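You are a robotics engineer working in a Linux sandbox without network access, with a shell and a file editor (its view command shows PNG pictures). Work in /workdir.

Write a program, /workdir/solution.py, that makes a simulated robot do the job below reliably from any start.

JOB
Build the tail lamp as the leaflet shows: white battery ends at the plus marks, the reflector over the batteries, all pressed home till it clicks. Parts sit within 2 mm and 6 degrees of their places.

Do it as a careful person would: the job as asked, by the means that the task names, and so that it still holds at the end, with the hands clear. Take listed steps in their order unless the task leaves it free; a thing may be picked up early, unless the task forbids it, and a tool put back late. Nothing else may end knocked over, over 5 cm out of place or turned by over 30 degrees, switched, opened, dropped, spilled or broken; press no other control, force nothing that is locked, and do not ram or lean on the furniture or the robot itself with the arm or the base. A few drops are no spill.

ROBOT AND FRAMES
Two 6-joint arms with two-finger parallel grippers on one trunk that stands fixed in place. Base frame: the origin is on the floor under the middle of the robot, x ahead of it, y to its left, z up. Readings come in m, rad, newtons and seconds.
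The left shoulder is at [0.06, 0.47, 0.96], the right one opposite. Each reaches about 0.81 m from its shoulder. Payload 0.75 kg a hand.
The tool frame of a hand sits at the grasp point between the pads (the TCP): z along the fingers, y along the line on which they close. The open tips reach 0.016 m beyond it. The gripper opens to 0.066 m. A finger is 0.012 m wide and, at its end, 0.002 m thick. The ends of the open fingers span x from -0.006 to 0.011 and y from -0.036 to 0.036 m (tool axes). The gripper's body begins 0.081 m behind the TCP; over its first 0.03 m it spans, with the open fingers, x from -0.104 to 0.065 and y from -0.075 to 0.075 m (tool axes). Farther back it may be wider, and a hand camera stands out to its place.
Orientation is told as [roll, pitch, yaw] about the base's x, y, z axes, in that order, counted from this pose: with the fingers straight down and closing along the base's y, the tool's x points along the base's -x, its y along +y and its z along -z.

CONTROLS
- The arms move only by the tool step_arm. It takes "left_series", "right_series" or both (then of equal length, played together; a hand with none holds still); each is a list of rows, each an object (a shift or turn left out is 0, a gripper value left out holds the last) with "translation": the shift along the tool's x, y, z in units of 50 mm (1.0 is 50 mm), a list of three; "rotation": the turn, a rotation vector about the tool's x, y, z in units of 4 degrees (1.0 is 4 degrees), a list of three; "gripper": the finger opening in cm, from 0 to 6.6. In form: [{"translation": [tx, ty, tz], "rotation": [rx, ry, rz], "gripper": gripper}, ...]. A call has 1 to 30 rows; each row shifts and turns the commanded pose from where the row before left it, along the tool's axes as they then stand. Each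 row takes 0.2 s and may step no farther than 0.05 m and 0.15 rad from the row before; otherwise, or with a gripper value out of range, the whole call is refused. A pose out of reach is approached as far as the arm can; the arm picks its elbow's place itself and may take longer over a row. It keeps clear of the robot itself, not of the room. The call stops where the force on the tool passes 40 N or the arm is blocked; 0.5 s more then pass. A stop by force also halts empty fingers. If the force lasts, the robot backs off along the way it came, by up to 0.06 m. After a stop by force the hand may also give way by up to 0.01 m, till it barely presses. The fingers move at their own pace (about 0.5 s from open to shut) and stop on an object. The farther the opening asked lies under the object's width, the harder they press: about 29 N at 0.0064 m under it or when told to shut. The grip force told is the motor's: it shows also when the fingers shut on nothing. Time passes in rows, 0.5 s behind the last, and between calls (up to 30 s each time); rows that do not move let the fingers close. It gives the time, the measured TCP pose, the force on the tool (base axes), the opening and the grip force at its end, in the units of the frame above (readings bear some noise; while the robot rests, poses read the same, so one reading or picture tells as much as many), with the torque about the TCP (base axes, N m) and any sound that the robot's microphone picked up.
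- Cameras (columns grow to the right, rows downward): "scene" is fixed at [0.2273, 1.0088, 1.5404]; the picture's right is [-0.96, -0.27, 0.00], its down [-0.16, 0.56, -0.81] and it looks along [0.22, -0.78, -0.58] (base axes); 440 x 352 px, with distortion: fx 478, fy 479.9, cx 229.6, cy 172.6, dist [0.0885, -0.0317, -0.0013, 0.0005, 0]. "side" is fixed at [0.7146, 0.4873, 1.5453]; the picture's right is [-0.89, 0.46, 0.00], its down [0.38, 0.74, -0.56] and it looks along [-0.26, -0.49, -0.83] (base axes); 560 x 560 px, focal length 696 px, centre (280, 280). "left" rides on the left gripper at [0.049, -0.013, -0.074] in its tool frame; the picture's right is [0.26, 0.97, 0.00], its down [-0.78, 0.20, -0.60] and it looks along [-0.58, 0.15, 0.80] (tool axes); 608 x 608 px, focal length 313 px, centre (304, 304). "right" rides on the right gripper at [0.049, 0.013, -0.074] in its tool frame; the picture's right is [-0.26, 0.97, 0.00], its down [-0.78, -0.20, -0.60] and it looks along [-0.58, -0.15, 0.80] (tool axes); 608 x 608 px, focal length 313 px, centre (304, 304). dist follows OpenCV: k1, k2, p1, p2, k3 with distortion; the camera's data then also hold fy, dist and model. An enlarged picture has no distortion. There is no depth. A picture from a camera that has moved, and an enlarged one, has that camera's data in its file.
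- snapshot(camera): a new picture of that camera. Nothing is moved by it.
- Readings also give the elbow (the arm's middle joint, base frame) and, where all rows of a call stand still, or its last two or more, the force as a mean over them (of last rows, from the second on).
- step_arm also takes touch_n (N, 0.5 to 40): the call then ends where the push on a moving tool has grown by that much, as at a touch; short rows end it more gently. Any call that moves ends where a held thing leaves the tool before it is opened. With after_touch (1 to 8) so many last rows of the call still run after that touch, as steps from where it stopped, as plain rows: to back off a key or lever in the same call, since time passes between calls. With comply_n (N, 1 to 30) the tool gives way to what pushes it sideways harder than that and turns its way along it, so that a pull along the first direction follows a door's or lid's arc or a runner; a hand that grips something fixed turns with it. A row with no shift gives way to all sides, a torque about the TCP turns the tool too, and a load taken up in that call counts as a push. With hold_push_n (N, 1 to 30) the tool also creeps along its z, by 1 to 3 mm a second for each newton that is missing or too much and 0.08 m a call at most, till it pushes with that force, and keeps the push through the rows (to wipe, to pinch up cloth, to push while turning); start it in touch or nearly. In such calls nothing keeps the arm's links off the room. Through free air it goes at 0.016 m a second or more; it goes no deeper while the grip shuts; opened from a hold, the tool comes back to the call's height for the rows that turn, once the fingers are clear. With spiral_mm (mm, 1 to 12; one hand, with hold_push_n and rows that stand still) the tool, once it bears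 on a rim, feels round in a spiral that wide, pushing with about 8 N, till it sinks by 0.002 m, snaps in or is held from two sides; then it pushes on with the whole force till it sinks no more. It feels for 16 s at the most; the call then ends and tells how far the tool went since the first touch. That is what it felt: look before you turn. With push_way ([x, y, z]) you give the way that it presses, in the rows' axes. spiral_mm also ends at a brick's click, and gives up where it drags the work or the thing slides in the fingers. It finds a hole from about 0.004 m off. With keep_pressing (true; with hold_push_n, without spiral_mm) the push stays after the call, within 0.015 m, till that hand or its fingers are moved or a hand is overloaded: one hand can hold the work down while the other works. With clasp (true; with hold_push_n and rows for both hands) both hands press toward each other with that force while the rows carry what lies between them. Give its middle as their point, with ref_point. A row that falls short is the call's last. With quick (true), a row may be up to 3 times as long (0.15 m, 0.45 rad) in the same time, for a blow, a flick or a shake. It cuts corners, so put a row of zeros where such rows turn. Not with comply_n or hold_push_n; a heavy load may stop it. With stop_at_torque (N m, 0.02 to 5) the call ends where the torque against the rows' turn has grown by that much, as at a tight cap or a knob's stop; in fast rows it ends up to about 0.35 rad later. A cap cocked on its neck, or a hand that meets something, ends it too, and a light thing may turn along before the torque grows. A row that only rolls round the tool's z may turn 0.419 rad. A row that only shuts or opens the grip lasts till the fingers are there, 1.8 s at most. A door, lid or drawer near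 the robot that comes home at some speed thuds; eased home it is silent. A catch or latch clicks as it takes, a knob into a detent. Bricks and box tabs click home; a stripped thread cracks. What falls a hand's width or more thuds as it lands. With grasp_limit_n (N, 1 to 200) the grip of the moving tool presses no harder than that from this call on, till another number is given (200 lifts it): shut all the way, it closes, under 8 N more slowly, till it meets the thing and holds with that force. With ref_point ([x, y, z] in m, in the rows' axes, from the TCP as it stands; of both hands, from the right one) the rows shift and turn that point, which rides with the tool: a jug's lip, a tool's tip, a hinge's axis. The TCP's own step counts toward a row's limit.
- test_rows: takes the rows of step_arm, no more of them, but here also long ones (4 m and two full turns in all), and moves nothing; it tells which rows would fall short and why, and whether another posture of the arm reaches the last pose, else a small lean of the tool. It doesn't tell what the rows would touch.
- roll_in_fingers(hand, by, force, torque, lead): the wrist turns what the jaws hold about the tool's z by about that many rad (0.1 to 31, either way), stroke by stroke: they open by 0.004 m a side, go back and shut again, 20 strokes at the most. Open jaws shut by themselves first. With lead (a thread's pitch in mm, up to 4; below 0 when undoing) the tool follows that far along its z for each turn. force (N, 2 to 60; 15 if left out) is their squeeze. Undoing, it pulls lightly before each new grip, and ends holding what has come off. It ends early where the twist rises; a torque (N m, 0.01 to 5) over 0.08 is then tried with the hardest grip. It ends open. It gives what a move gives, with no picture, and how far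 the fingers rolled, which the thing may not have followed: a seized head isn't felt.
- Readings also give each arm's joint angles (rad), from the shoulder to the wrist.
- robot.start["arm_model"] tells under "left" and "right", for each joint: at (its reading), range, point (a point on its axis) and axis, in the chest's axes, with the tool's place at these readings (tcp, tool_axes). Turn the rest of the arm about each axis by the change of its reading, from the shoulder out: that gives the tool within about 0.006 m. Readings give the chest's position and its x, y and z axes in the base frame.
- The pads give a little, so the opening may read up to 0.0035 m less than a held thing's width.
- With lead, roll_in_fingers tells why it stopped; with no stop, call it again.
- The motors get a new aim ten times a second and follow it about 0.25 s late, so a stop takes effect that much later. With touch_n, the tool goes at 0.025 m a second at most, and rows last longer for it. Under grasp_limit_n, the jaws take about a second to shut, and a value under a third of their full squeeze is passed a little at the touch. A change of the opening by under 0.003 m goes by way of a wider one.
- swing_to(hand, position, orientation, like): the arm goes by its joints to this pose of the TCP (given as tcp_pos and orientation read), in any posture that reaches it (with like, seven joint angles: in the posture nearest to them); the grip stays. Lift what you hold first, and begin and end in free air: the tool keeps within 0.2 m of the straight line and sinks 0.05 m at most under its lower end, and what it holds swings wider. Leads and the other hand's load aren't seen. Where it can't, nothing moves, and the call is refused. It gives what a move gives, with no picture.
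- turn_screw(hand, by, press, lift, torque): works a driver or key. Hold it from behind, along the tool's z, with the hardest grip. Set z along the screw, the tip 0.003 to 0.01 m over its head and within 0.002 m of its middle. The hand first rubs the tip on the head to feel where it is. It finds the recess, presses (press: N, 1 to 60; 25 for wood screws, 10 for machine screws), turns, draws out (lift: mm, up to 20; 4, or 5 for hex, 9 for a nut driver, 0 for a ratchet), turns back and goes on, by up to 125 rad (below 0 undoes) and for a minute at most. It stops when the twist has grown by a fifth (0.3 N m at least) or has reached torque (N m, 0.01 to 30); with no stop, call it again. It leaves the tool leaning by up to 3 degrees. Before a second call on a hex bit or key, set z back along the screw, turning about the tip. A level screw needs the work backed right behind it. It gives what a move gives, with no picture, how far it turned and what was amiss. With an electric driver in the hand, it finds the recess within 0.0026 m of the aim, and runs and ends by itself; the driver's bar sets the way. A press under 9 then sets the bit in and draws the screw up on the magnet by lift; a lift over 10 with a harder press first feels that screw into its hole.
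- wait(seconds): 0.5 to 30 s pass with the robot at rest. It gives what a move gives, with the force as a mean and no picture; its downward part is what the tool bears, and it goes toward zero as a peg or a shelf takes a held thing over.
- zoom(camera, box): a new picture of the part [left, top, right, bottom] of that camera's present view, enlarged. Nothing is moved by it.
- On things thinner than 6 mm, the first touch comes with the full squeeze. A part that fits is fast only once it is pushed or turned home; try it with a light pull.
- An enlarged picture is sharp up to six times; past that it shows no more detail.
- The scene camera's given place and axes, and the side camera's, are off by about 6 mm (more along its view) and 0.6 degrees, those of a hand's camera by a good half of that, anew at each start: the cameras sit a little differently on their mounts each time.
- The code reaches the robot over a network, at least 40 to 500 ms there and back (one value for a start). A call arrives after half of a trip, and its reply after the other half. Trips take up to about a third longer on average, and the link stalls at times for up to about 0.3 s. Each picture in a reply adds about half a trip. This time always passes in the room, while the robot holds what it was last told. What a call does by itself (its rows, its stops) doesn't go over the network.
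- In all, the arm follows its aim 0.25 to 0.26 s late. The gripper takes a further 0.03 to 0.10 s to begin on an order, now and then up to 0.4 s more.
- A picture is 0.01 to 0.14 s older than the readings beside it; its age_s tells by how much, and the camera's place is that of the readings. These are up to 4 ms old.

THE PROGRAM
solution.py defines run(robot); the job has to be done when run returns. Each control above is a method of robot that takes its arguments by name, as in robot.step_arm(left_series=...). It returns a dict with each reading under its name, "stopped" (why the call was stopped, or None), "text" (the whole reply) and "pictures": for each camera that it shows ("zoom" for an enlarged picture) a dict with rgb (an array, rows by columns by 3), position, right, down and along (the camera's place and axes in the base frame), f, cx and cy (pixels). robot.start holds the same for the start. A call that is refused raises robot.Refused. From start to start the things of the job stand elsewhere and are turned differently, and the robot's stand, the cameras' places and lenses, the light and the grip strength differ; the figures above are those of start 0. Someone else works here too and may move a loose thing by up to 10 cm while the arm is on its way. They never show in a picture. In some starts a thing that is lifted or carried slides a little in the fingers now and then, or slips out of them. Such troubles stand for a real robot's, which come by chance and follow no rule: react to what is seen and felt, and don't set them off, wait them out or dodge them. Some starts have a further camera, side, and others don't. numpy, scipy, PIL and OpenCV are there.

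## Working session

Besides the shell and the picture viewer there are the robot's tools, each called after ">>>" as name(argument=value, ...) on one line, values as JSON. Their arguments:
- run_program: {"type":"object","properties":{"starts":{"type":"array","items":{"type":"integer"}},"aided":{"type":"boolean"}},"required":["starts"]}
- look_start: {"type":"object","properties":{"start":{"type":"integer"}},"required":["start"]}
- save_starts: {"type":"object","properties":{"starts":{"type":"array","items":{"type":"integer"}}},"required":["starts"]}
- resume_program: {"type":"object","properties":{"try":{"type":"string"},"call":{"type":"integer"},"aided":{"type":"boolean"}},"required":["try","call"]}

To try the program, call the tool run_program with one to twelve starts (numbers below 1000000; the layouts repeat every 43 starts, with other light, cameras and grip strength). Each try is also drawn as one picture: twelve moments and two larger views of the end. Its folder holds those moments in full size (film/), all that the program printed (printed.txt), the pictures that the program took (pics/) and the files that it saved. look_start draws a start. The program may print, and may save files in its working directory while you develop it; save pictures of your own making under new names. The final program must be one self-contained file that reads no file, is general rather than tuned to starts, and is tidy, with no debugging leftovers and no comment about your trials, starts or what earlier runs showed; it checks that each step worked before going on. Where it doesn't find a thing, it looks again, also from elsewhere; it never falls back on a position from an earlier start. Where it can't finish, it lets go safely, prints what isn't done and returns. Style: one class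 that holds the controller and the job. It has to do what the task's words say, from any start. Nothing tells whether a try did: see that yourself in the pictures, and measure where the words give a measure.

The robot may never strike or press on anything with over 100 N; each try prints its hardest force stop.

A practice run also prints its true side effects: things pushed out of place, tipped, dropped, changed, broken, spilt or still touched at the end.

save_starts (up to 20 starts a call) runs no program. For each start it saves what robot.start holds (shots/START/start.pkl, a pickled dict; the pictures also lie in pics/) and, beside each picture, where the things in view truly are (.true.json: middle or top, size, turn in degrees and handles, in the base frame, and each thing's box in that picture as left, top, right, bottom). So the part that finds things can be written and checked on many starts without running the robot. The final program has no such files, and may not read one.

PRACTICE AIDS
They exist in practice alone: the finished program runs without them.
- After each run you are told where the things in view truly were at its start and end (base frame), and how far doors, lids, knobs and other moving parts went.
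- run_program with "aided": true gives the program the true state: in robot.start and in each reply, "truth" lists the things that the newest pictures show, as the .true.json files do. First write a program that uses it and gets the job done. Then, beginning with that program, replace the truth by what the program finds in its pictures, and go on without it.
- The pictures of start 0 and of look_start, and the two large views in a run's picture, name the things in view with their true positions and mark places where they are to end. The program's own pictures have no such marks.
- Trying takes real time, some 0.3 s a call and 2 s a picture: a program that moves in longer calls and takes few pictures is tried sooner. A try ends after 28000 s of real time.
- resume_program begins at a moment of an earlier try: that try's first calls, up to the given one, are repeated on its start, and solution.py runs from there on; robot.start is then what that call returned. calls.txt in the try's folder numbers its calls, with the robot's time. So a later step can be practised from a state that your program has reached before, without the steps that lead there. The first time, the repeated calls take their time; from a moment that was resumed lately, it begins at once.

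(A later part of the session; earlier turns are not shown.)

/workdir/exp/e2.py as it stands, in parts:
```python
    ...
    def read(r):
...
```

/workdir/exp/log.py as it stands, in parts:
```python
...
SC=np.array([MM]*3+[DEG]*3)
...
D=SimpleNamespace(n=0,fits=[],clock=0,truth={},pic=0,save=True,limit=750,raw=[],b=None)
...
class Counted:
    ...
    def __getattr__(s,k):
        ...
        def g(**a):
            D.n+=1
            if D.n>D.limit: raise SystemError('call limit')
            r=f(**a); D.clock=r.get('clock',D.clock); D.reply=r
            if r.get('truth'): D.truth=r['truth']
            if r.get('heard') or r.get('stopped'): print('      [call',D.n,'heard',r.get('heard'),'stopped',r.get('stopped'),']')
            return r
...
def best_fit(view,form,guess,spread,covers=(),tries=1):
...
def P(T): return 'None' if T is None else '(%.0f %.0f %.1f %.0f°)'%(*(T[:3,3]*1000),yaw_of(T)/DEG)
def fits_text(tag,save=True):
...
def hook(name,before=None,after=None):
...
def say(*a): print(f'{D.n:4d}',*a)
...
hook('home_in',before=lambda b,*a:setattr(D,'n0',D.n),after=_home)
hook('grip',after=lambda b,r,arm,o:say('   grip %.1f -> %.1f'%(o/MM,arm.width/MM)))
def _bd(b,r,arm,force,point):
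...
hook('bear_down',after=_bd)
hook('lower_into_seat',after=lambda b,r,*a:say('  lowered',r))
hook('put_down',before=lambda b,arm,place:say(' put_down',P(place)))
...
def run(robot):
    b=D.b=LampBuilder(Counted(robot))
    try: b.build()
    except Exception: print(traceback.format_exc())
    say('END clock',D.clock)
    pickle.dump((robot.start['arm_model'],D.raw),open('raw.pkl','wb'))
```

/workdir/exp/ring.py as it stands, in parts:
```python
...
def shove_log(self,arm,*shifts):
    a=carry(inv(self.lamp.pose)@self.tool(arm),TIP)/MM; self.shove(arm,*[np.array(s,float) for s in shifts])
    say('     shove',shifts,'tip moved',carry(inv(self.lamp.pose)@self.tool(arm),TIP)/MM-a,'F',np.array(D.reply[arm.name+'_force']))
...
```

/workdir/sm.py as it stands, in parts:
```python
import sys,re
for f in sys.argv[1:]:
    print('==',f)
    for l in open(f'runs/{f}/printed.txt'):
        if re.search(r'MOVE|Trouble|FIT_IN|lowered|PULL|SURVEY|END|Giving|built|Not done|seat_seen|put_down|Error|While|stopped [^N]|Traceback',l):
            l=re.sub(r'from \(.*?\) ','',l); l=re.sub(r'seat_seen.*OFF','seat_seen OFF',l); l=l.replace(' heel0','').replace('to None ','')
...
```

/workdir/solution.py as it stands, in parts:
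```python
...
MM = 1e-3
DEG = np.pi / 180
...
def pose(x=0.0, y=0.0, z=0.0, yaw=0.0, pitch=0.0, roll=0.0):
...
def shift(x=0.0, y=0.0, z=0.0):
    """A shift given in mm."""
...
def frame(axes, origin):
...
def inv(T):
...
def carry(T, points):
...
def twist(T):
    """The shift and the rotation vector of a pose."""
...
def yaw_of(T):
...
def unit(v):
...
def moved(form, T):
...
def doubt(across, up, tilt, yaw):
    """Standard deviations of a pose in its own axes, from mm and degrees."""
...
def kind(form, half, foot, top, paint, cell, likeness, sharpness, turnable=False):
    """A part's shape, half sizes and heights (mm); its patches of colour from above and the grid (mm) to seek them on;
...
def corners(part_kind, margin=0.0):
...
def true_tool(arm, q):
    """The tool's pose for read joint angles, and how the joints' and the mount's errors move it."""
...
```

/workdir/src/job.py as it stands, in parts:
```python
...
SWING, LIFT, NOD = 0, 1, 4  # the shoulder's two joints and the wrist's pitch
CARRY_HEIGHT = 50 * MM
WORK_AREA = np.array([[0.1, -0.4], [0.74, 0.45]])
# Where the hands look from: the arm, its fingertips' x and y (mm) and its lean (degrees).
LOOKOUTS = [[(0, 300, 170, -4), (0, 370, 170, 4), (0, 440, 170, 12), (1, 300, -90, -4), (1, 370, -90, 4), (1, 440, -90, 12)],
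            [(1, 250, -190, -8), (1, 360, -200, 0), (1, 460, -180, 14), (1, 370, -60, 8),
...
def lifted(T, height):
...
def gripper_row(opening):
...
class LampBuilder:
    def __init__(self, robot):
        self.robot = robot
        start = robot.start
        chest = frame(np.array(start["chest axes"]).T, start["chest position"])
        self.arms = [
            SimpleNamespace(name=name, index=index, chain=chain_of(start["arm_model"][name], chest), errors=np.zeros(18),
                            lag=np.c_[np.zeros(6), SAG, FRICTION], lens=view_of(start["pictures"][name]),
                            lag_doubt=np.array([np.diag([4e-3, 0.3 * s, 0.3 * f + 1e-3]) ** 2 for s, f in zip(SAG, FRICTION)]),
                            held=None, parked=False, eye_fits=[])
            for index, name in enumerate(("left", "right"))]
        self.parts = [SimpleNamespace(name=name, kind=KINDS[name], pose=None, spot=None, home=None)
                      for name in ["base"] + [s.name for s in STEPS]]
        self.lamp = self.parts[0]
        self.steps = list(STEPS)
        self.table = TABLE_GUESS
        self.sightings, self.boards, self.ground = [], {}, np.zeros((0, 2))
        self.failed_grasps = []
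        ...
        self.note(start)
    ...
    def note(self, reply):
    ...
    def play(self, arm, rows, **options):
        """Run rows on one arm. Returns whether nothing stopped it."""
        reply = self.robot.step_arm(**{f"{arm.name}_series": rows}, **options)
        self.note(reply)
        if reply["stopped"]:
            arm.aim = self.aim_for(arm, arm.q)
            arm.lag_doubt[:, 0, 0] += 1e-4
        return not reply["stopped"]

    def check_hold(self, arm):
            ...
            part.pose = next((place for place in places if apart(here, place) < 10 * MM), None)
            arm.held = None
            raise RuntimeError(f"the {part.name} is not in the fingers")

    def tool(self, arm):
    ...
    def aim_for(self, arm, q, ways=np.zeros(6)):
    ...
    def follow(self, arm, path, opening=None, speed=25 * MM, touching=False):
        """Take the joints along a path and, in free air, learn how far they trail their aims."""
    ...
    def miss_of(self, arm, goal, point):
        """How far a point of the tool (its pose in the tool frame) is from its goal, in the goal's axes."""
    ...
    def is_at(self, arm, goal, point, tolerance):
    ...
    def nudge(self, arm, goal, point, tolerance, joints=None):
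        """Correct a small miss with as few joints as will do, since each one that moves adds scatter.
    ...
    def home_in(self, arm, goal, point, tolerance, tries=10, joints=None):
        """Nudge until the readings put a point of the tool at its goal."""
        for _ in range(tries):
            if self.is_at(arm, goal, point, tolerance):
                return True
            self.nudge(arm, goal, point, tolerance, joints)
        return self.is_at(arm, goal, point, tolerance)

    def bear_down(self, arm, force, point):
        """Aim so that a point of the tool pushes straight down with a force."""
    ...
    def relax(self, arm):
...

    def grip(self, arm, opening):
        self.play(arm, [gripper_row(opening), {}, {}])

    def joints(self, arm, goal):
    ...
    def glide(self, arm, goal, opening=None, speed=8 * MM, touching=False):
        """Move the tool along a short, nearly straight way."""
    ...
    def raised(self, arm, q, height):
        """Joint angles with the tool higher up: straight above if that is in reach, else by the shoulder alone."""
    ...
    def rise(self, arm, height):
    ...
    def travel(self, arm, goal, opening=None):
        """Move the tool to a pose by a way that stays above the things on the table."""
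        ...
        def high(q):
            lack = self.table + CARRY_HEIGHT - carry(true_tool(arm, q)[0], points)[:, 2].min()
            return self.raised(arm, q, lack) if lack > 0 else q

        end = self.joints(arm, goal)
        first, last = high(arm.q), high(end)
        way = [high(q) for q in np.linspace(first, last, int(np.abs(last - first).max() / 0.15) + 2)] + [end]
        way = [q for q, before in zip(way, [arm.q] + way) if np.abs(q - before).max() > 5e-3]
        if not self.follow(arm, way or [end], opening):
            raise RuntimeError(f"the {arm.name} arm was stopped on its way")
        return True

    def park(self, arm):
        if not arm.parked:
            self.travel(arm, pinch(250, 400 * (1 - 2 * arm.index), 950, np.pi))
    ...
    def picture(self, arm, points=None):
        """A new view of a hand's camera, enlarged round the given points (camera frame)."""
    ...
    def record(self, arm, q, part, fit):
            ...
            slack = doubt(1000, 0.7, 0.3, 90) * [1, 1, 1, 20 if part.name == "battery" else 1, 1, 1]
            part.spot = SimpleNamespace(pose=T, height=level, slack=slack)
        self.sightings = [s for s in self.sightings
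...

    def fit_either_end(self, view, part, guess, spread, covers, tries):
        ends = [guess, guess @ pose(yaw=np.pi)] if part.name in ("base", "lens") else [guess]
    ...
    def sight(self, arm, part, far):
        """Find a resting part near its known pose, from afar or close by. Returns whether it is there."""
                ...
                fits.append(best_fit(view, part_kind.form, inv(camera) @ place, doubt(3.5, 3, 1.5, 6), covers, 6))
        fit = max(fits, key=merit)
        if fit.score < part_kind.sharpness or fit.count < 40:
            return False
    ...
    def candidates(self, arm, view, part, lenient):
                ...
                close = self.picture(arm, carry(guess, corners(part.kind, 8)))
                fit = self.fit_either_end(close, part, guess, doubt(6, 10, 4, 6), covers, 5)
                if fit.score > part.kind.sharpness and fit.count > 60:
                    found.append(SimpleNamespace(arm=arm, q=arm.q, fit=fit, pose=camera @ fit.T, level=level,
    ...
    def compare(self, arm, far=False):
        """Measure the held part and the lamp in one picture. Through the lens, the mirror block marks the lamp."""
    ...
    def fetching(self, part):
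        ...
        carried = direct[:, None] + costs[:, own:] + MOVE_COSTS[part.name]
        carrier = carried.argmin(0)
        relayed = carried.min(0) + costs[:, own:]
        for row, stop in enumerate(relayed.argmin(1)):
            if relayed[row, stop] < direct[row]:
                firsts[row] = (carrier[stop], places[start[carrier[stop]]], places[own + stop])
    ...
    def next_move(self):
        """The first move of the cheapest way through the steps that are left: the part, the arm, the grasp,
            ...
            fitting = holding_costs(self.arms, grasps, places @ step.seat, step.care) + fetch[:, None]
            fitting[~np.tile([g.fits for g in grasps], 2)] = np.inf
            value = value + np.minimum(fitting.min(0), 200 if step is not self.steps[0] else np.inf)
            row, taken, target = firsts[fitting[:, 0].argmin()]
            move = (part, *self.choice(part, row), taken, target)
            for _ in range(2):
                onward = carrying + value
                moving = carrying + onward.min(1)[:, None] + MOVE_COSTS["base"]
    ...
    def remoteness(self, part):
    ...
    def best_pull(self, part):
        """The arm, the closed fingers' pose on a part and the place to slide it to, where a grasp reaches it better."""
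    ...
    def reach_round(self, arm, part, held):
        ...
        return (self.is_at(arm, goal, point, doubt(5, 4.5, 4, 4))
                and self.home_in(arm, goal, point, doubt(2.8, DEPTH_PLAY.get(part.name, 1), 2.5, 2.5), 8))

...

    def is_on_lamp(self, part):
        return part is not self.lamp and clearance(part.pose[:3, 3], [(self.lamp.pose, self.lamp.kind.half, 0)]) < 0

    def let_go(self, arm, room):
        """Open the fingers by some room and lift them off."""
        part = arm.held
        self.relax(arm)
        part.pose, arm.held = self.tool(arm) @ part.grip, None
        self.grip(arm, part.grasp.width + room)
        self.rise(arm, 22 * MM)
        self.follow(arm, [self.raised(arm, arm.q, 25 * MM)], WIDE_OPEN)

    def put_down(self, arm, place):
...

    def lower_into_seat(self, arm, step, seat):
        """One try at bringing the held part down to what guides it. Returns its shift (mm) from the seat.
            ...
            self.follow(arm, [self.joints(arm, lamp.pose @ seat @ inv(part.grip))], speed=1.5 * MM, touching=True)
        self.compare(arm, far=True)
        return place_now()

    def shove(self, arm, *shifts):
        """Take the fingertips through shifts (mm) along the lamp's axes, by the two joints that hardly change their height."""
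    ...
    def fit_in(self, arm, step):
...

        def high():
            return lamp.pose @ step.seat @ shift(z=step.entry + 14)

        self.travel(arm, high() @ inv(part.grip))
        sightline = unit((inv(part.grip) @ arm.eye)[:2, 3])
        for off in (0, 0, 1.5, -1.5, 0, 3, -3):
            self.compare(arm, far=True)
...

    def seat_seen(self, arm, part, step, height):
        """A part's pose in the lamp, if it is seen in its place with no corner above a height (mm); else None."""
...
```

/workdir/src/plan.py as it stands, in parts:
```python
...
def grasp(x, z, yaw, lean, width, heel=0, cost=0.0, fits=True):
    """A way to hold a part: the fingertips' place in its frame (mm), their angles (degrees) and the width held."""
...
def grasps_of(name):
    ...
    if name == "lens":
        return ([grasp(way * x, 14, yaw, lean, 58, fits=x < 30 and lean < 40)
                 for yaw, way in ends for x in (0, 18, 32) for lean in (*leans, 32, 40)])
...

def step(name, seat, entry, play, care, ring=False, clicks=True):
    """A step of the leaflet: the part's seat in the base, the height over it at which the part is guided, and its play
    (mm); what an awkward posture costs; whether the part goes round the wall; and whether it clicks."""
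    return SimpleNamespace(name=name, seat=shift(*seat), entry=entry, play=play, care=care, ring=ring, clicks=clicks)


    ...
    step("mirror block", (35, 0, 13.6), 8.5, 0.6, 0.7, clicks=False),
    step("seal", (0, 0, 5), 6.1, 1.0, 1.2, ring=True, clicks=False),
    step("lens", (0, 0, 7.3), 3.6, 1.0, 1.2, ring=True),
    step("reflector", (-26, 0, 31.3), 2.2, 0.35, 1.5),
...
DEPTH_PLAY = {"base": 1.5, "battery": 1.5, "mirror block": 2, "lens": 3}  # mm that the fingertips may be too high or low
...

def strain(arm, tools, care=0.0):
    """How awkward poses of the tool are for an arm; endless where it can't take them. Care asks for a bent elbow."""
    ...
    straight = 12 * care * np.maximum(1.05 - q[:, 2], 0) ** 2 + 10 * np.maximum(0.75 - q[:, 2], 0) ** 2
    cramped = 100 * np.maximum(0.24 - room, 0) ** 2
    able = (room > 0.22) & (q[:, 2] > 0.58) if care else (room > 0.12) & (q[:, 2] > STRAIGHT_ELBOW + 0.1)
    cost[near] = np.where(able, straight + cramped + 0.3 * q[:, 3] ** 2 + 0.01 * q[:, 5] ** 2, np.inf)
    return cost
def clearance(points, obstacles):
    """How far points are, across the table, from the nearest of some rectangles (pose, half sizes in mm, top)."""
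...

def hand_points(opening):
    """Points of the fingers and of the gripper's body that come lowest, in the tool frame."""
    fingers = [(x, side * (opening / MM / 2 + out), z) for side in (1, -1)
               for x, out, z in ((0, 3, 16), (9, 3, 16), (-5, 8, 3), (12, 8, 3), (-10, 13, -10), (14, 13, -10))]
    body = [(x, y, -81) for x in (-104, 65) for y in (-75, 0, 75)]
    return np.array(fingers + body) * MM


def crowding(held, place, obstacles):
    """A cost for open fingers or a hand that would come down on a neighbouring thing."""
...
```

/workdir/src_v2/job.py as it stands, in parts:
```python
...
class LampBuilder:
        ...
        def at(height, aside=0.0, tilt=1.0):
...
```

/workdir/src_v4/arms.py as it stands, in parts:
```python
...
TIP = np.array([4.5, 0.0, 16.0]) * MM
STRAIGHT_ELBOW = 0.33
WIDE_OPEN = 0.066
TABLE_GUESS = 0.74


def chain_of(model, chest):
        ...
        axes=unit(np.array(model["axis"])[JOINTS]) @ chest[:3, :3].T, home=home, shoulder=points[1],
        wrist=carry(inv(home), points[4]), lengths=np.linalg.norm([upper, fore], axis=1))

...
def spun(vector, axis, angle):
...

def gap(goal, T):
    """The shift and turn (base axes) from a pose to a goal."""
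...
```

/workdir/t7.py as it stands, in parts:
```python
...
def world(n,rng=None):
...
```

```bash
cd /workdir; cp -r src src_v5; python3 - <<'E'
import re
def sub(path,old,new,count=1):
    s=open(path).read(); assert s.count(old)>=1,(path,old); assert count!=1 or s.count(old)==1,(path,old,s.count(old)); open(path,'w').write(s.replace(old,new))
A='src/arms.py'; P='src/plan.py'; J='src/job.py'
sub(A,'''TABLE_GUESS = 0.74
''','''TABLE_GUESS = 0.74
TRUNK_EDGE = np.array([0.17, 0.0, -0.118])  # the top front edge of the plate that bears the arms, in the chest's frame
''')
sub(A,'''        wrist=carry(inv(home), points[4]), lengths''','''        trunk=carry(chest, TRUNK_EDGE), wrist=carry(inv(home), points[4]), lengths''')
sub(A,'''def gap(goal, T):''','''def trunk_room(chain, postures, points):
    """For each posture, how far points of the tool stay in front of the trunk's plate or above it."""
    points = carry(chain.home, points)
    for j in range(5, -1, -1):
        points = chain.points[j] + spun(points - chain.points[j], chain.axes[j], postures[:, j, None] - chain.at[j])
    return (points - chain.trunk)[..., ::2].max(2).min(1)


def gap(goal, T):''')
s=open(P).read()
hp=s[s.index('def hand_points'):s.index('def crowding')]
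s=s.replace(hp,'')
s=s.replace('def strain(','''def hand_points(opening):
    """Points on the outside of the fingers and of the gripper's body, in the tool frame."""
    fingers = [(x, opening / MM / 2 + out, z) for z, out, xs in ((16, 3, (0, 9)), (3, 8, (-5, 12)), (-10, 13, (-10, 14)),
                                                                 (-30, 24, (-16, 18)), (-60, 23, (-22, 22))) for x in xs]
    body = [(-24, 75, -87), (24, 75, -87), (65, 15, -81), (-104, 16, -111)]
    return np.array([(x, side * y, z) for x, y, z in fingers + body for side in (1, -1)]) * MM


def strain(''')
open(P,'w').write(s)
sub(P,'''    cramped = 100 * np.maximum(0.24 - room, 0) ** 2
    able = (room > 0.22) & (q[:, 2] > 0.58) if care else (room > 0.12) & (q[:, 2] > STRAIGHT_ELBOW + 0.1)
''','''    spare, close = np.ones(len(q)), tools[near, 0, 3] < arm.chain.trunk[0] + 0.19
    spare[close] = trunk_room(arm.chain, q[close], hand_points(WIDE_OPEN)) - (15 * MM if care else 0)
    cramped = 100 * np.maximum(0.24 - room, 0) ** 2 + 2 * np.maximum(1 - spare / (25 * MM), 0) ** 2
    able = (room > 0.22) & (q[:, 2] > 0.58) if care else (room > 0.12) & (q[:, 2] > STRAIGHT_ELBOW + 0.1)
    able &= spare > 6 * MM
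''')
sub(P,'grasp(way * x, 14, yaw, lean, 58, fits','grasp(way * x, 11, yaw, lean, 58, fits')
sub(P,'''def step(name, seat, entry, play, care, ring=False, clicks=True):
    """A step of the leaflet: the part's seat in the base, the height over it at which the part is guided, and its play
    (mm); what an awkward posture costs; whether the part goes round the wall; and whether it clicks."""
    return SimpleNamespace(name=name, seat=shift(*seat), entry=entry, play=play, care=care, ring=ring, clicks=clicks)
''','''def ring(reach, slant):
    """For a part that goes round the lamp's wall: the height (mm) in the lamp at which fingertips are beside it,
    and the pitch (degrees) from which one of its ends is still up on the wall."""
    return SimpleNamespace(reach=reach, slant=slant * DEG)


def step(name, seat, entry, play, care, ring=None, clicks=True):
    """A step of the leaflet: the part's seat in the base, the height over it at which the part is guided, and its play
    (mm); what an awkward posture costs; whether the part goes round the wall; and whether it clicks."""
    return SimpleNamespace(name=name, seat=shift(*seat), entry=entry, play=play, care=care, ring=ring, clicks=clicks)
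''')
sub(P,'1.0, 1.2, ring=True, clicks=False)','1.0, 1.2, ring((7, 1.2), 1.6), clicks=False)')
sub(P,'1.0, 1.2, ring=True)','1.0, 1.2, ring((22, 4), 0.55))')
sub(P,'''the height (mm) in the lamp at which fingertips are beside it,
    and the pitch''','''the height in the lamp at which fingertips are beside it, with
    its play (mm), and the pitch''')

sub(J,'''        """Run rows on one arm. Returns whether nothing stopped it."""
        reply = self.robot.step_arm(**{f"{arm.name}_series": rows}, **options)
        self.note(reply)
        if reply["stopped"]:
            arm.aim = self.aim_for(arm, arm.q)
            arm.lag_doubt[:, 0, 0] += 1e-4
        return not reply["stopped"]
''','''        """Run rows on one arm. Returns whether it was neither stopped nor fell short."""
        reply = self.robot.step_arm(**{f"{arm.name}_series": rows}, **options)
        self.note(reply)
        halted = reply["stopped"] or f"{arm.name} hand out of reach" in reply["text"]
        if halted:
            arm.aim = self.aim_for(arm, arm.q)
            arm.lag_doubt[:, 0, 0] += 1e-4
        return not halted
''')
sub(J,'''        """Nudge until the readings put a point of the tool at its goal."""
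        for _ in range(tries):
            if self.is_at(arm, goal, point, tolerance):
                return True
            self.nudge(arm, goal, point, tolerance, joints)
        return''','''        """Nudge until the readings put a point of the tool at its goal, or the arm has been halted twice."""
        halts = 0
        for _ in range(tries):
            if halts == 2 or self.is_at(arm, goal, point, tolerance):
                break
            halts += not self.nudge(arm, goal, point, tolerance, joints)
        return''')
sub(J,'''    def grip(self, arm, opening):
        self.play(arm, [gripper_row(opening), {}, {}])
''','''    def grip(self, arm, opening, force=FULL_GRIP):
        self.play(arm, [gripper_row(opening)] + [{}] * (2 if force == FULL_GRIP else 5), grasp_limit_n=force)
''')
sub(J,'CARRY_HEIGHT = 50 * MM\n','CARRY_HEIGHT = 50 * MM\nFULL_GRIP, LIGHT_GRIP = 200, 3  # N\nROUND_RING = 64 * MM  # the opening that leaves the seal or the lens loose between the fingers\n')
sub(J,'''            lack = self.table + CARRY_HEIGHT - carry(true_tool(arm, q)[0], points)[:, 2].min()
''','''            x, _, z = carry(true_tool(arm, q)[0], points).T
            front, _, top = arm.chain.trunk
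            lack = (np.where(x < front + 15 * MM, top + 10 * MM, self.table + CARRY_HEIGHT) - z).max()
''')
sub(J,'''        end = self.joints(arm, goal)
        first, last = high(arm.q), high(end)
        way = [high(q) for q in np.linspace(first, last, int(np.abs(last - first).max() / 0.15) + 2)] + [end]
        way = [q for q, before in zip(way, [arm.q] + way) if np.abs(q - before).max() > 5e-3]
        if not self.follow(arm, way or [end], opening):
            raise RuntimeError(f"the {arm.name} arm was stopped on its way")
        return True
''','''        end = self.joints(arm, goal)
        for _ in range(2):
            first, last = high(arm.q), high(end)
            way = [high(q) for q in np.linspace(first, last, int(np.abs(last - first).max() / 0.15) + 2)] + [end]
            way = [q for q, before in zip(way, [arm.q] + way) if np.abs(q - before).max() > 5e-3]
            if self.follow(arm, way or [end], opening):
                return True
            self.rise(arm, 20 * MM)
        raise RuntimeError(f"the {arm.name} arm was halted on its way")
''')
# planner: loose lens, room round the lamp
sub(J,'''        carrier = carried.argmin(0)
''','''        carrier = carried.argmin(0)
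        if part.name == "lens" and self.is_on_lamp(part, 25 * MM):
            direct = np.full(len(direct), np.inf)  # it hides the lamp, so it goes by way of the table
''')
sub(J,'''            fitting[~np.tile([g.fits for g in grasps], 2)] = np.inf
''','''            fitting[~np.tile([g.fits for g in grasps], 2)] = np.inf
            if step.ring:
                fitting[:, 0] += np.tile([crowding(g, places[0] @ step.seat, self.boards.values()) for g in grasps], 2)
''')
sub(J,'''            for _ in range(2):
                onward''','''            for _ in range(0 if self.is_on_lamp(part, 15 * MM) and step is self.steps[0] else 2):
                onward''')
sub(J,'''    def is_on_lamp(self, part):
        return part is not self.lamp and clearance(part.pose[:3, 3], [(self.lamp.pose, self.lamp.kind.half, 0)]) < 0

    def let_go(self, arm, room):
        """Open the fingers by some room and lift them off."""
        part = arm.held
        self.relax(arm)
        part.pose, arm.held = self.tool(arm) @ part.grip, None
        self.grip(arm, part.grasp.width + room)
        self.rise(arm, 22 * MM)
        self.follow(arm, [self.raised(arm, arm.q, 25 * MM)], WIDE_OPEN)
''','''    def is_on_lamp(self, part, margin=0.0):
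        return part is not self.lamp and clearance(part.pose[:3, 3], [(self.lamp.pose, self.lamp.kind.half, 0)]) < margin

    def release(self, arm, opening):
        self.relax(arm)
        if arm.held:
            arm.held.pose, arm.held = self.tool(arm) @ arm.held.grip, None
        self.grip(arm, opening)

    def lift_off(self, arm):
        self.rise(arm, 22 * MM)
        self.follow(arm, [self.raised(arm, arm.q, 25 * MM)], WIDE_OPEN)

    def let_go(self, arm, room):
        """Open the fingers by some room and lift them off."""
        self.release(arm, arm.held.grasp.width + room)
        self.lift_off(arm)
''')
s=open(J).read()
a,b=s.index('    def lower_into_seat'),s.index('    def seat_seen')
s=s[:a]+'''    def approach(self, arm, step):
        """Bring the held part to a safe height over its seat."""
        def high():
            return self.lamp.pose @ step.seat @ shift(z=step.entry + 14)

        self.glide(arm, high() @ inv(arm.held.grip))
        self.compare(arm, far=True)
        self.home_in(arm, high(), arm.held.grip, doubt(2.5, 14, 2, 2), 4)

    def off_seat(self, arm, step):
        """The held part's shift (mm) from its seat."""
        return -self.miss_of(arm, self.lamp.pose @ step.seat, arm.held.grip)[0][:3] / MM

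    def lower(self, arm, step, seat, hover, depth):
        """Line the held part up at a height (mm) over what guides it, and lower it to a depth under that.

        The shoulder alone lowers it, along an arc from which it can't stray."""
        part, lamp = arm.held, self.lamp
        arc = self.miss_of(arm, lamp.pose @ seat, part.grip)[1][:, LIFT]
        arc /= arc[2]

        def goal():
            return lamp.pose @ seat @ shift(*arc[:2] * 3.5, step.entry + hover)

        edges = np.r_[[0.75 if step.ring else 0.45] * 2, 0.7 * step.play]
        turns = np.minimum(edges / np.r_[part.kind.half[::-1], part.kind.half.max()], 1.2 * DEG)
        within = np.diag(np.r_[step.play * MM, step.play * MM, 0, turns])
        within[:, 2] = arc * 2.2 * MM
        self.glide(arm, lifted(goal(), MM) @ inv(part.grip), speed=4 * MM)
        for _ in range(5):
            self.home_in(arm, goal(), part.grip, within)
            self.compare(arm)
            if self.is_at(arm, goal(), part.grip, 1.3 * within):
                break
        turn = (step.entry - depth - self.off_seat(arm, step)[2]) * MM / true_tool(arm, arm.q)[1][2, LIFT]
        self.follow(arm, [arm.q + turn * np.eye(6)[LIFT]], speed=1.5 * MM, touching=True)

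    def press_till_click(self, arm, point):
        for force in (6, 12, 19):
            if self.seated is None:
                self.bear_down(arm, force, point)

    def fit_inside(self, arm, step):
        """Lower the held part into its seat and press it home. Later tries aim off along the line of sight."""
        part = arm.held
        sightline = unit((inv(part.grip) @ arm.eye)[:2, 3])
        for off in (0, 0, 1.5, -1.5, 0, 3, -3):
            self.approach(arm, step)
            seat = step.seat @ shift(*off * step.play * sightline)
            self.lower(arm, step, seat, 3.5, 4)
            if 3 < self.off_seat(arm, step)[2] < step.entry - 1.5:
                self.follow(arm, [self.joints(arm, self.lamp.pose @ seat @ inv(part.grip))], speed=1.5 * MM, touching=True)
            self.compare(arm, far=True)
            x, y, height = self.off_seat(arm, step)
            if height < max(step.entry - 1.8, 3) and max(abs(x), abs(y)) < 1.8:
                if step.clicks:
                    self.press_till_click(arm, part.grip)
                else:
                    self.bear_down(arm, 10, part.grip)
                self.relax(arm)
                if not step.clicks and self.seat_seen(arm, part, step, step.entry - 1.2) is not None:
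                    break
            if self.seated is not None:
                break
            self.rise(arm, (step.entry + 12 - min(height, step.entry)) * MM)
        else:
            raise RuntimeError(f"the {part.name} didn't go home")
        self.let_go(arm, 1.5 * MM if part.name == "circuit board" else 6 * MM)
        if not step.clicks:
            self.seated = self.seat_seen(arm, part, step, 3.5)

    def shove(self, arm, step, *shifts):
        """Take the fingertips through shifts (mm) along the lamp's axes, by the two joints that hardly change their height."""
        here = frame(self.lamp.pose[:3, :3], carry(self.tool(arm), TIP))
        joints = np.eye(6)[:, [SWING, NOD]]
        slope = self.miss_of(arm, here, pose(*TIP))[1][:2] @ joints
        self.follow(arm, [arm.q + joints @ np.linalg.solve(slope, way) * MM for way in shifts], speed=3 * MM, touching=True)

    def beside_ring(self, arm, part, step):
        """Bring the open fingertips to the height of a ring on the lamp. Returns the shift (mm) to their place on it."""
        height, play = step.ring.reach
        goal = self.lamp.pose @ shift(part.grasp.point[0, 3] / MM, 0, height)
        self.home_in(arm, goal, pose(*TIP), doubt(100, play, 1e5, 1e5), 4, [LIFT])
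        return self.miss_of(arm, goal, pose(*TIP))[0][:2] / MM

    def fit_round(self, arm, step):
        """Lay the held ring on the lamp's wall, a little toward one end, and let it fall round the wall.

        Swept sideways between the open fingers, it drops at that end. Drawn along, it drops at the other."""
        part = arm.held
        self.approach(arm, step)
        self.lower(arm, step, step.seat @ shift(-2.5), 5, 1.5)
        self.release(arm, ROUND_RING)
        for side in (1, -1, 1, -1):
            middle = self.beside_ring(arm, part, step)
            self.shove(arm, step, *(middle + [0, side * y] for y in (9, -9, -3)))
            x, height, pitch = self.lie_of(arm, part, step)
            if abs(pitch) > step.ring.slant:
                self.beside_ring(arm, part, step)
                self.grip(arm, 0, LIGHT_GRIP)
                before = self.tool(arm)
                self.shove(arm, step, [-np.sign(pitch) * np.clip(abs(x) + 5, 7, 11), 0])
                part.pose = self.tool(arm) @ inv(before) @ part.pose
                self.grip(arm, ROUND_RING)
                x, height, pitch = self.lie_of(arm, part, step)
            if abs(pitch) < step.ring.slant and height < step.entry - 1.2:
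                self.finish_ring(arm, part, step)
            if self.seated is not None:
                break
        self.lift_off(arm)

    def finish_ring(self, arm, part, step):
        """Press the lens till it clicks, or look from higher up whether the seal is down all round."""
        if step.clicks:
            self.beside_ring(arm, part, step)
            self.grip(arm, 0)
            self.press_till_click(arm, inv(self.tool(arm)) @ part.pose)
            self.release(arm, ROUND_RING)
            return
        low = arm.q
        self.lift_off(arm)
        self.seated = self.seat_seen(arm, part, step, 3.5)
        if self.seated is None:
            self.follow(arm, [self.raised(arm, low, 10 * MM), low], ROUND_RING, 4 * MM, touching=True)

    def lie_of(self, arm, part, step):
        """Look how a loose ring lies on the lamp. Returns its shift along the lamp, its height (mm) and its pitch."""
        lamp, camera, covers = self.lamp, self.camera(arm), self.covers(arm)
        guess = inv(camera) @ lamp.pose
        view = self.picture(arm, carry(guess @ step.seat, corners(part.kind, 12)))
        fit = best_fit(view, part.kind.form, inv(camera) @ part.pose, doubt(5, 2.5, 3, 2.5), covers, 14)
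        if fit.score < 0.3:
            raise RuntimeError(f"the {part.name} can't be made out on the lamp")
        lie, solids = inv(guess) @ fit.T, moved(part.kind.form, fit.T).solids
        guess = guess @ pose(*lie[:2, 3], 0, yaw_of(lie))
        if part.name == "lens":
            body, plain = best_fit(view, self.landmark, guess, doubt(3, 0.3, 0.1, 1), covers + solids[1:], 10), 0.2
        else:
            body, plain = best_fit(view, lamp.kind.form, guess, doubt(3, 1, 0.5, 1.5), covers + solids, 10), 0.28
        lamp.pose, lamp.spot, part.pose = camera @ (body.T if body.score > plain else guess), None, camera @ fit.T
        x, _, height, _, pitch, _ = twist(inv(lamp.pose @ step.seat) @ part.pose)
        return x / MM, height / MM, pitch

    def fit_in(self, arm, step):
        self.travel(arm, self.lamp.pose @ step.seat @ shift(z=step.entry + 14) @ inv(arm.held.grip))
        (self.fit_round if step.ring else self.fit_inside)(arm, step)
        if self.seated is None:
            raise RuntimeError(f"the {step.name} is not down in its place")

'''+s[b:]
s=s.replace('def shove(self, arm, step, *shifts)','def shove(self, arm, *shifts)').replace('self.shove(arm, step, ','self.shove(arm, ')
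s=s.replace('''        self.glide(arm, high() @ inv(arm.held.grip))
        self.compare(arm, far=True)''','''        self.compare(arm, far=True)''').replace('"""Bring the held part to a safe height over its seat."""','"""Measure the held part against the lamp and bring it over its seat, at a safe height."""')
s=s.replace('''        def high():
            return self.lamp.pose @ step.seat @ shift(z=step.entry + 14)

        self.compare(arm, far=True)
        self.home_in(arm, high(), arm.held.grip, doubt(2.5, 14, 2, 2), 4)
''','''        self.compare(arm, far=True)
        self.home_in(arm, self.lamp.pose @ step.seat @ shift(z=step.entry + 14), arm.held.grip, doubt(2.5, 14, 2, 2), 4)
''')
open(J,'w').write(s)

L='exp/log.py'
sub(L,"hook('grip',after=lambda b,r,arm,o:","hook('grip',after=lambda b,r,arm,o,*a:")
sub(L,"hook('lower_into_seat',after=lambda b,r,*a:say('  lowered',r))","""hook('lower',after=lambda b,r,arm,step,*a:arm.held and say('  lowered',b.off_seat(arm,step)))
def _lie(b,r,arm,part,step):
    sc=' '.join('%.2f'%x[2].score for x in D.fits); fits_text('lie')
    say('  LIE',part.name,twist(inv(b.lamp.pose@step.seat)@part.pose)/SC,'tip',carry(inv(b.lamp.pose)@b.tool(arm),TIP)/MM,sc,P(b.lamp.pose))
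hook('lie_of',after=_lie)
hook('shove',before=lambda b,arm,*s:setattr(D,'tip0',carry(inv(b.lamp.pose)@b.tool(arm),TIP)/MM),after=lambda b,r,arm,*s:say('     shove',np.array(s).ravel(),'from',D.tip0,'to',carry(inv(b.lamp.pose)@b.tool(arm),TIP)/MM))""")
sub(L,"            if r.get('heard') or","            for key in r:\n                if 'out of reach' in key: print('      [call',D.n,'SHORT',r[key],']')\n            if r.get('heard') or")
sub(L,"""    b=D.b=LampBuilder(Counted(robot))
""","""    import sys; out=sys.stdout; sys.stdout=open('log.txt','w',buffering=1)
    b=D.b=LampBuilder(Counted(robot))
""")
open(L,'a').write("""    sys.stdout.close(); sys.stdout=out
    print(''.join([l for l in open('log.txt') if l.startswith(('Giving','Not done','The lamp','Traceback'))]),'troubles',open('log.txt').read().count('Trouble'))
""")
sub('sm.py',"open(f'runs/{f}/printed.txt')","open(f'runs/{f}/'+('log.txt' if os.path.exists(f'runs/{f}/log.txt') else 'printed.txt'))")
sub('sm.py',"import sys,re","import sys,re,os")
sub('sm.py',"MOVE|Trouble","MOVE|SHORT|LIE|Trouble")
E
./mk.sh exp/log.py && cat t7.py | head -50; python3 -m pyflakes solution.py 2>&1 | head
```

```text
from sv import *
from job import *
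from lay import things
import time
def world(n,rng=None):
    s=pickle.load(open(f'shots/{n}/start.pkl','rb')); b=LampBuilder(SimpleNamespace(start=s))
    th=[t for t in things(n) if t['name'] in NAMES]
    for p in b.parts:
        t=next(t for t in th if NAMES[t['name']]==p.name); th.remove(t)
        p.pose=pose(*t['centre'][:2],.757 if p.name=='battery' else t['foot_top_z'][0],t['yaw']*DEG); p.spot=SimpleNamespace(height=p.pose[2,3]-.74); b.map_round(p)
    near,left=b.ground[:,0].min(),b.ground[:,1].max(); b.ground=np.vstack([b.ground,[near,left+.14],[near+.178,left+.14]])
    return b
if __name__=='__main__':
  for n in map(int,sys.argv[1:]):
    try: b=world(n)
    except StopIteration: print(n,'incomplete'); continue
    t0=time.time(); out=[]
    for k in range(20):
        if not b.steps: break
        move=b.next_move(); far=b.parts[1] if move else max(b.parts[:2],key=b.remoteness)
        pull=b.best_pull(far) if not move or b.remoteness(far)>2 else None
        if pull:
            out.append(f"PULL {far.name[:4]}:{pull[0].name[0]}{np.degrees(np.arcsin(-pull[1].tool[2,0])):.0f}({inverse(pull[0].chain,far.pose@pull[1].tool)[2]:.2f}){(pull[2]-far.pose)[:2,3]*1000}"); far.pose=pull[2]; continue
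        if not move: out.append('NO WAY'); break
        part,arm,g,taken,target=move
        lean=np.degrees(np.arcsin(-g.tool[2,0])); q1=inverse(arm.chain,taken@g.tool)[2]
        dest=target if target is not None else b.lamp.pose@b.steps[0].seat; q2=inverse(arm.chain,dest@g.tool)[2]
        out.append(f"{part.name[:4]}:{arm.name[0]}{lean:.0f}({q1:.2f},{q2:.2f})"+(f">[{dest[0,3]:.2f},{dest[1,3]:.2f},{yaw_of(dest)/DEG:.0f}]" if target is not None else '')+('!' if not g.fits else ''))
        if target is None: b.steps.pop(0); b.parts.remove(part)
        else: part.pose=target
    print(n,f'{(time.time()-t0)/k:.1f}s',' '.join(out),flush=True)
python3.13: No module named pyflakes
```

```bash
cd /workdir; cat > ed.py <<'E'
def sub(path,old,new,count=1):
    s=open(path).read(); assert s.count(old)>=1,(path,old); assert count!=1 or s.count(old)==1,(path,old,s.count(old)); open(path,'w').write(s.replace(old,new))
A='src/arms.py'; P='src/plan.py'; J='src/job.py'; L='exp/log.py'; K='src/parts.py'; F='src/find.py'
E
python3 - <<'E'
from ed import *
sub(J,"pose=None, spot=None, home=None)","pose=None, spot=None, home=None, fallen=False)")
sub(J,"""            arm.held = None
            raise RuntimeError(f"the {part.name} is not in the fingers")""","""            arm.held, part.fallen = None, part is not self.lamp
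            raise RuntimeError(f"the {part.name} is not in the fingers")""")
sub(J,"""            if self.follow(arm, way or [end], opening):
""","""            if self.follow(arm, way or [end], opening) or self.is_at(arm, goal, np.eye(4), doubt(10, 10, 4, 4)):
""")
sub(J,"""            part.spot = SimpleNamespace(pose=T, height=level, slack=slack)""","""            part.spot = SimpleNamespace(pose=T, height=level, slack=slack * (30 if part.fallen else 1))""")
sub(J,'''    def fit_either_end(''','''    def fit_askew(self, view, part, fit, covers):
        """A better fit, if there is one, for a part that has fallen and may lean on something."""
        spread = doubt(3, 5, 10, 5) * [1, 1, 1, 0.02 if part.name == "battery" else 1, 1, 1]
        return max(fit, best_fit(view, part.kind.form, fit.T, spread, covers, 24), key=merit) if part.fallen else fit

    def fit_either_end(''')
sub(J,"""        fit = max(fits, key=merit)
        if fit.score < part_kind.sharpness or""","""        fit = self.fit_askew(view, part, max(fits, key=merit), covers)
        if fit.score < part_kind.sharpness or""")
sub(J,"""                fit = self.fit_either_end(close, part, guess, doubt(6, 10, 4, 6), covers, 5)
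""","""                fit = self.fit_askew(close, part, self.fit_either_end(close, part, guess, doubt(6, 10, 4, 6), covers, 5), covers)
""")
sub(J,"doubt(2.8, DEPTH_PLAY.get(part.name, 1), 2.5, 2.5), 8))","doubt(2.8, DEPTH_PLAY.get(part.name, 1) + part.fallen, 2.5, 2.5), 8))")
E
./mk.sh exp/log.py; (python3 t7.py 0 1 2 3 4 & python3 t7.py 5 6 7 8 9 & python3 t7.py 10 11 12 13 14 & python3 t7.py 15 16 17 18 19; wait) 2>&1 | cut -c1-330
python3 - <<'E'
from t7 import *
for n,k,T in((15,4,pose(.207,.147,.74,-122*DEG)),(14,6,pose(.229,.06,.74,109*DEG))):
    b=world(n); b.parts[k].pose=T; del b.parts[1:k]; del b.steps[:k-1]
    m=b.next_move(); print(n,b.remoteness(b.parts[1]),m and (m[0].name,m[1].name,yaw_of(m[3]@m[2].tool)/DEG,np.degrees(np.arcsin(-m[2].tool[2,0])),m[4]), b.best_pull(b.parts[1]) is not None)
E
```

```text
0 6.4s base:l24(0.99,1.81)>[0.37,0.10,180] batt:l-0(1.04,1.33) batt:l16(0.91,1.65) circ:l-0(1.93,1.57) mirr:r24(1.34,0.96) seal:l-0(1.53,1.47) lens:r32(0.97,1.04)>[0.49,0.04,80]! lens:l16(0.87,1.71) refl:l-0(1.86,1.36)
5 6.4s base:l24(1.06,1.59)>[0.39,0.04,40]! batt:r-8(1.20,1.00) batt:r8(1.37,1.00) circ:l-0(1.94,1.09) mirr:l-0(1.00,1.05) seal:l-0(1.52,1.09) PULL lens:r28(1.13)[-43.47 -11.65] base:l-0(1.09,1.07)>[0.39,0.04,-120] lens:r16(0.93,1.18) refl:l-0(1.74,1.12)
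10 9.8s batt:l16(0.90,1.37) base:l8(0.99,1.46)>[0.36,0.06,-100] batt:l24(0.91,1.13) circ:l-0(1.93,1.21) mirr:l-0(1.56,1.18) seal:l-0(1.52,1.34) lens:r24(0.96,1.21) refl:l-0(1.74,1.44)
6 6.5s base:l32(0.96,1.60)>[0.38,0.02,80] batt:r-0(1.41,1.03) batt:r8(1.47,1.10) base:l-0(1.04,1.09)>[0.39,0.04,-140] circ:l-0(1.48,1.04) mirr:l-0(1.71,1.03) seal:l-0(0.98,1.09) lens:r16(0.97,1.05) refl:l-0(1.12,1.05)
11 5.5s base:l16(1.04,1.03)>[0.42,0.05,40] batt:r24(1.49,1.14) batt:r16(1.84,0.99) circ:l-0(1.88,1.05) mirr:l8(1.11,1.23) seal:l-0(1.54,1.06) lens:r24(1.32,1.01) refl:l-0(1.59,1.05)
12 6.8s base:l24(1.01,1.58)>[0.33,-0.02,180]! batt:r-0(1.37,1.24) batt:r-0(1.20,1.12) circ:l-0(1.72,1.02) mirr:r-0(1.57,1.35) seal:l8(1.45,1.04) PULL lens:r16(0.91)[-57.96 -15.53] lens:r-0(0.96,1.25) refl:r8(0.92,1.26)
15 23.6s batt:r-0(1.82,1.08) batt:r-0(1.79,1.15) circ:l8(1.94,1.17) mirr:l32(1.67,1.46)>[0.38,-0.03,-135] mirr:r-0(1.11,1.46) seal:l-0(1.43,1.17) lens:r8(1.03,1.43) refl:l-0(1.60,1.31)
1 21.8s base:l16(0.97,1.84)>[0.29,0.05,100] batt:r-0(1.53,1.11) batt:r8(1.54,1.12) circ:l-0(1.57,1.66) PULL mirr:l46(0.98)[-96.59  25.88] mirr:l24(0.97,1.51) seal:l-0(1.09,1.50) lens:r8(1.32,1.04) refl:l-0(1.18,1.35)
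13 8.9s base:r24(1.06,1.32)>[0.30,0.08,-140] batt:l-0(1.01,1.56) batt:l-0(1.03,1.69) circ:l-0(2.15,1.56) mirr:l-0(1.24,1.58) seal:l-0(1.79,1.61) lens:r8(1.01,1.48)>[0.41,-0.10,80] lens:r16(1.04,1.06) refl:l-0(2.09,1.60)
16 12.0s batt:r8(1.45,1.03) batt:l16(0.94,1.63) circ:l-0(2.28,1.62) mirr:l-0(1.47,1.63) seal:l-0(2.01,1.46) lens:l24(0.99,1.79)>[0.39,0.39,-160] lens:l-0(2.15,1.45) refl:l-0(2.01,1.30)
7 20.5s base:l24(0.94,1.62)>[0.37,0.01,-80] batt:r16(1.97,1.03) batt:r-8(1.52,1.06) circ:l8(1.80,0.96) mirr:r-0(1.16,1.09) seal:l8(1.33,1.17) lens:r8(1.25,1.06) refl:l-0(1.58,1.13)
14 5.4s batt:r-0(1.71,1.12) batt:r8(1.68,1.03) base:l16(1.02,2.36)>[0.41,0.35,160] circ:l-0(2.05,2.15) mirr:l8(0.96,2.17) seal:l-0(1.68,2.01) lens:l-0(1.25,2.01) refl:l-0(1.82,1.90)
8 5.6s base:l16(1.06,1.69)>[0.43,0.27,0]! batt:l8(0.95,2.03) batt:l16(0.94,1.65) circ:l-0(1.72,1.68) mirr:l32(1.10,1.06) seal:l-0(1.49,1.80) lens:r16(0.97,0.97)>[0.47,-0.03,100] lens:l24(0.96,1.34) refl:l-0(1.38,1.89)
17 6.9s base:r32(1.11,1.65)>[0.37,0.04,-120] batt:l16(1.00,1.31) batt:l16(0.95,1.19) circ:l-0(2.17,1.09) mirr:l-0(1.42,1.07) seal:l-0(1.81,1.20) lens:r8(1.06,1.06) refl:l-0(1.97,1.25)
2 16.0s batt:l-0(1.07,1.49) batt:l-0(1.00,1.39) circ:l-0(1.71,1.19) mirr:l16(1.07,1.38) seal:l-0(1.21,1.34) lens:l16(0.94,0.94) refl:l-0(1.51,1.45)
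18 6.2s base:l32(1.48,1.02)>[0.37,-0.10,160] batt:r-0(1.91,1.53) batt:r-0(1.82,1.41) circ:r8(1.01,1.60) mirr:r-0(2.22,1.55) seal:r8(0.99,1.56) lens:r-0(1.28,1.51) refl:r-0(1.24,1.45)
19 4.0s base:r24(1.01,1.66)>[0.33,-0.20,-80] batt:r-0(1.37,1.83) batt:r-0(1.26,1.95) base:l40(0.95,1.19)>[0.38,0.25,180] circ:l-0(1.71,2.04) mirr:l24(1.04,1.83) seal:l-0(1.28,1.94) lens:r24(1.17,0.97)>[0.48,-0.00,0]! lens:l32(1.00,1.41) refl:l-0(1.41,1.84)
9 11.9s base:l16(0.93,1.51)>[0.37,0.07,60] batt:l-0(0.93,1.41) batt:r16(1.57,1.10) circ:l-0(1.59,1.45) mirr:l-0(1.79,1.43) seal:l-0(1.02,1.37) lens:r16(0.98,1.07) refl:l-0(1.41,1.29)
3 8.5s base:r24(1.02,1.51)>[0.30,-0.05,160] batt:r-0(1.97,1.51) batt:r-0(1.82,1.38) circ:l-0(1.74,1.03) mirr:r-0(2.15,1.50) seal:l8(1.33,1.04) lens:r-0(1.38,1.46) refl:r-0(0.92,1.43)
4 3.9s batt:r16(1.64,1.03) batt:r8(1.60,1.01) base:l8(1.02,1.14)>[0.38,0.03,-140] circ:l-0(1.78,1.07) mirr:l-0(1.11,1.10) seal:l-0(1.34,1.13) lens:r16(0.93,1.11) refl:l-0(1.53,1.10)
15 0.8573497967373767 ('mirror block', 'left', np.float64(-32.00000000000001), np.float64(32.0), array([[-0.71,  0.71,  0.  ,  0.38],
       [-0.71, -0.71,  0.  , -0.03],
       [ 0.  ,  0.  ,  1.  ,  0.74],
       [ 0.  ,  0.  ,  0.  ,  1.  ]])) True
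14 0.709940487838336 ('base', 'right', np.float64(-74.00000000000001), np.float64(8.0), array([[ 0.5 , -0.87,  0.  ,  0.35],
       [ 0.87,  0.5 ,  0.  ,  0.02],
       [ 0.  ,  0.  ,  1.  ,  0.74],
       [ 0.  ,  0.  ,  0.  ,  1.  ]])) False
```

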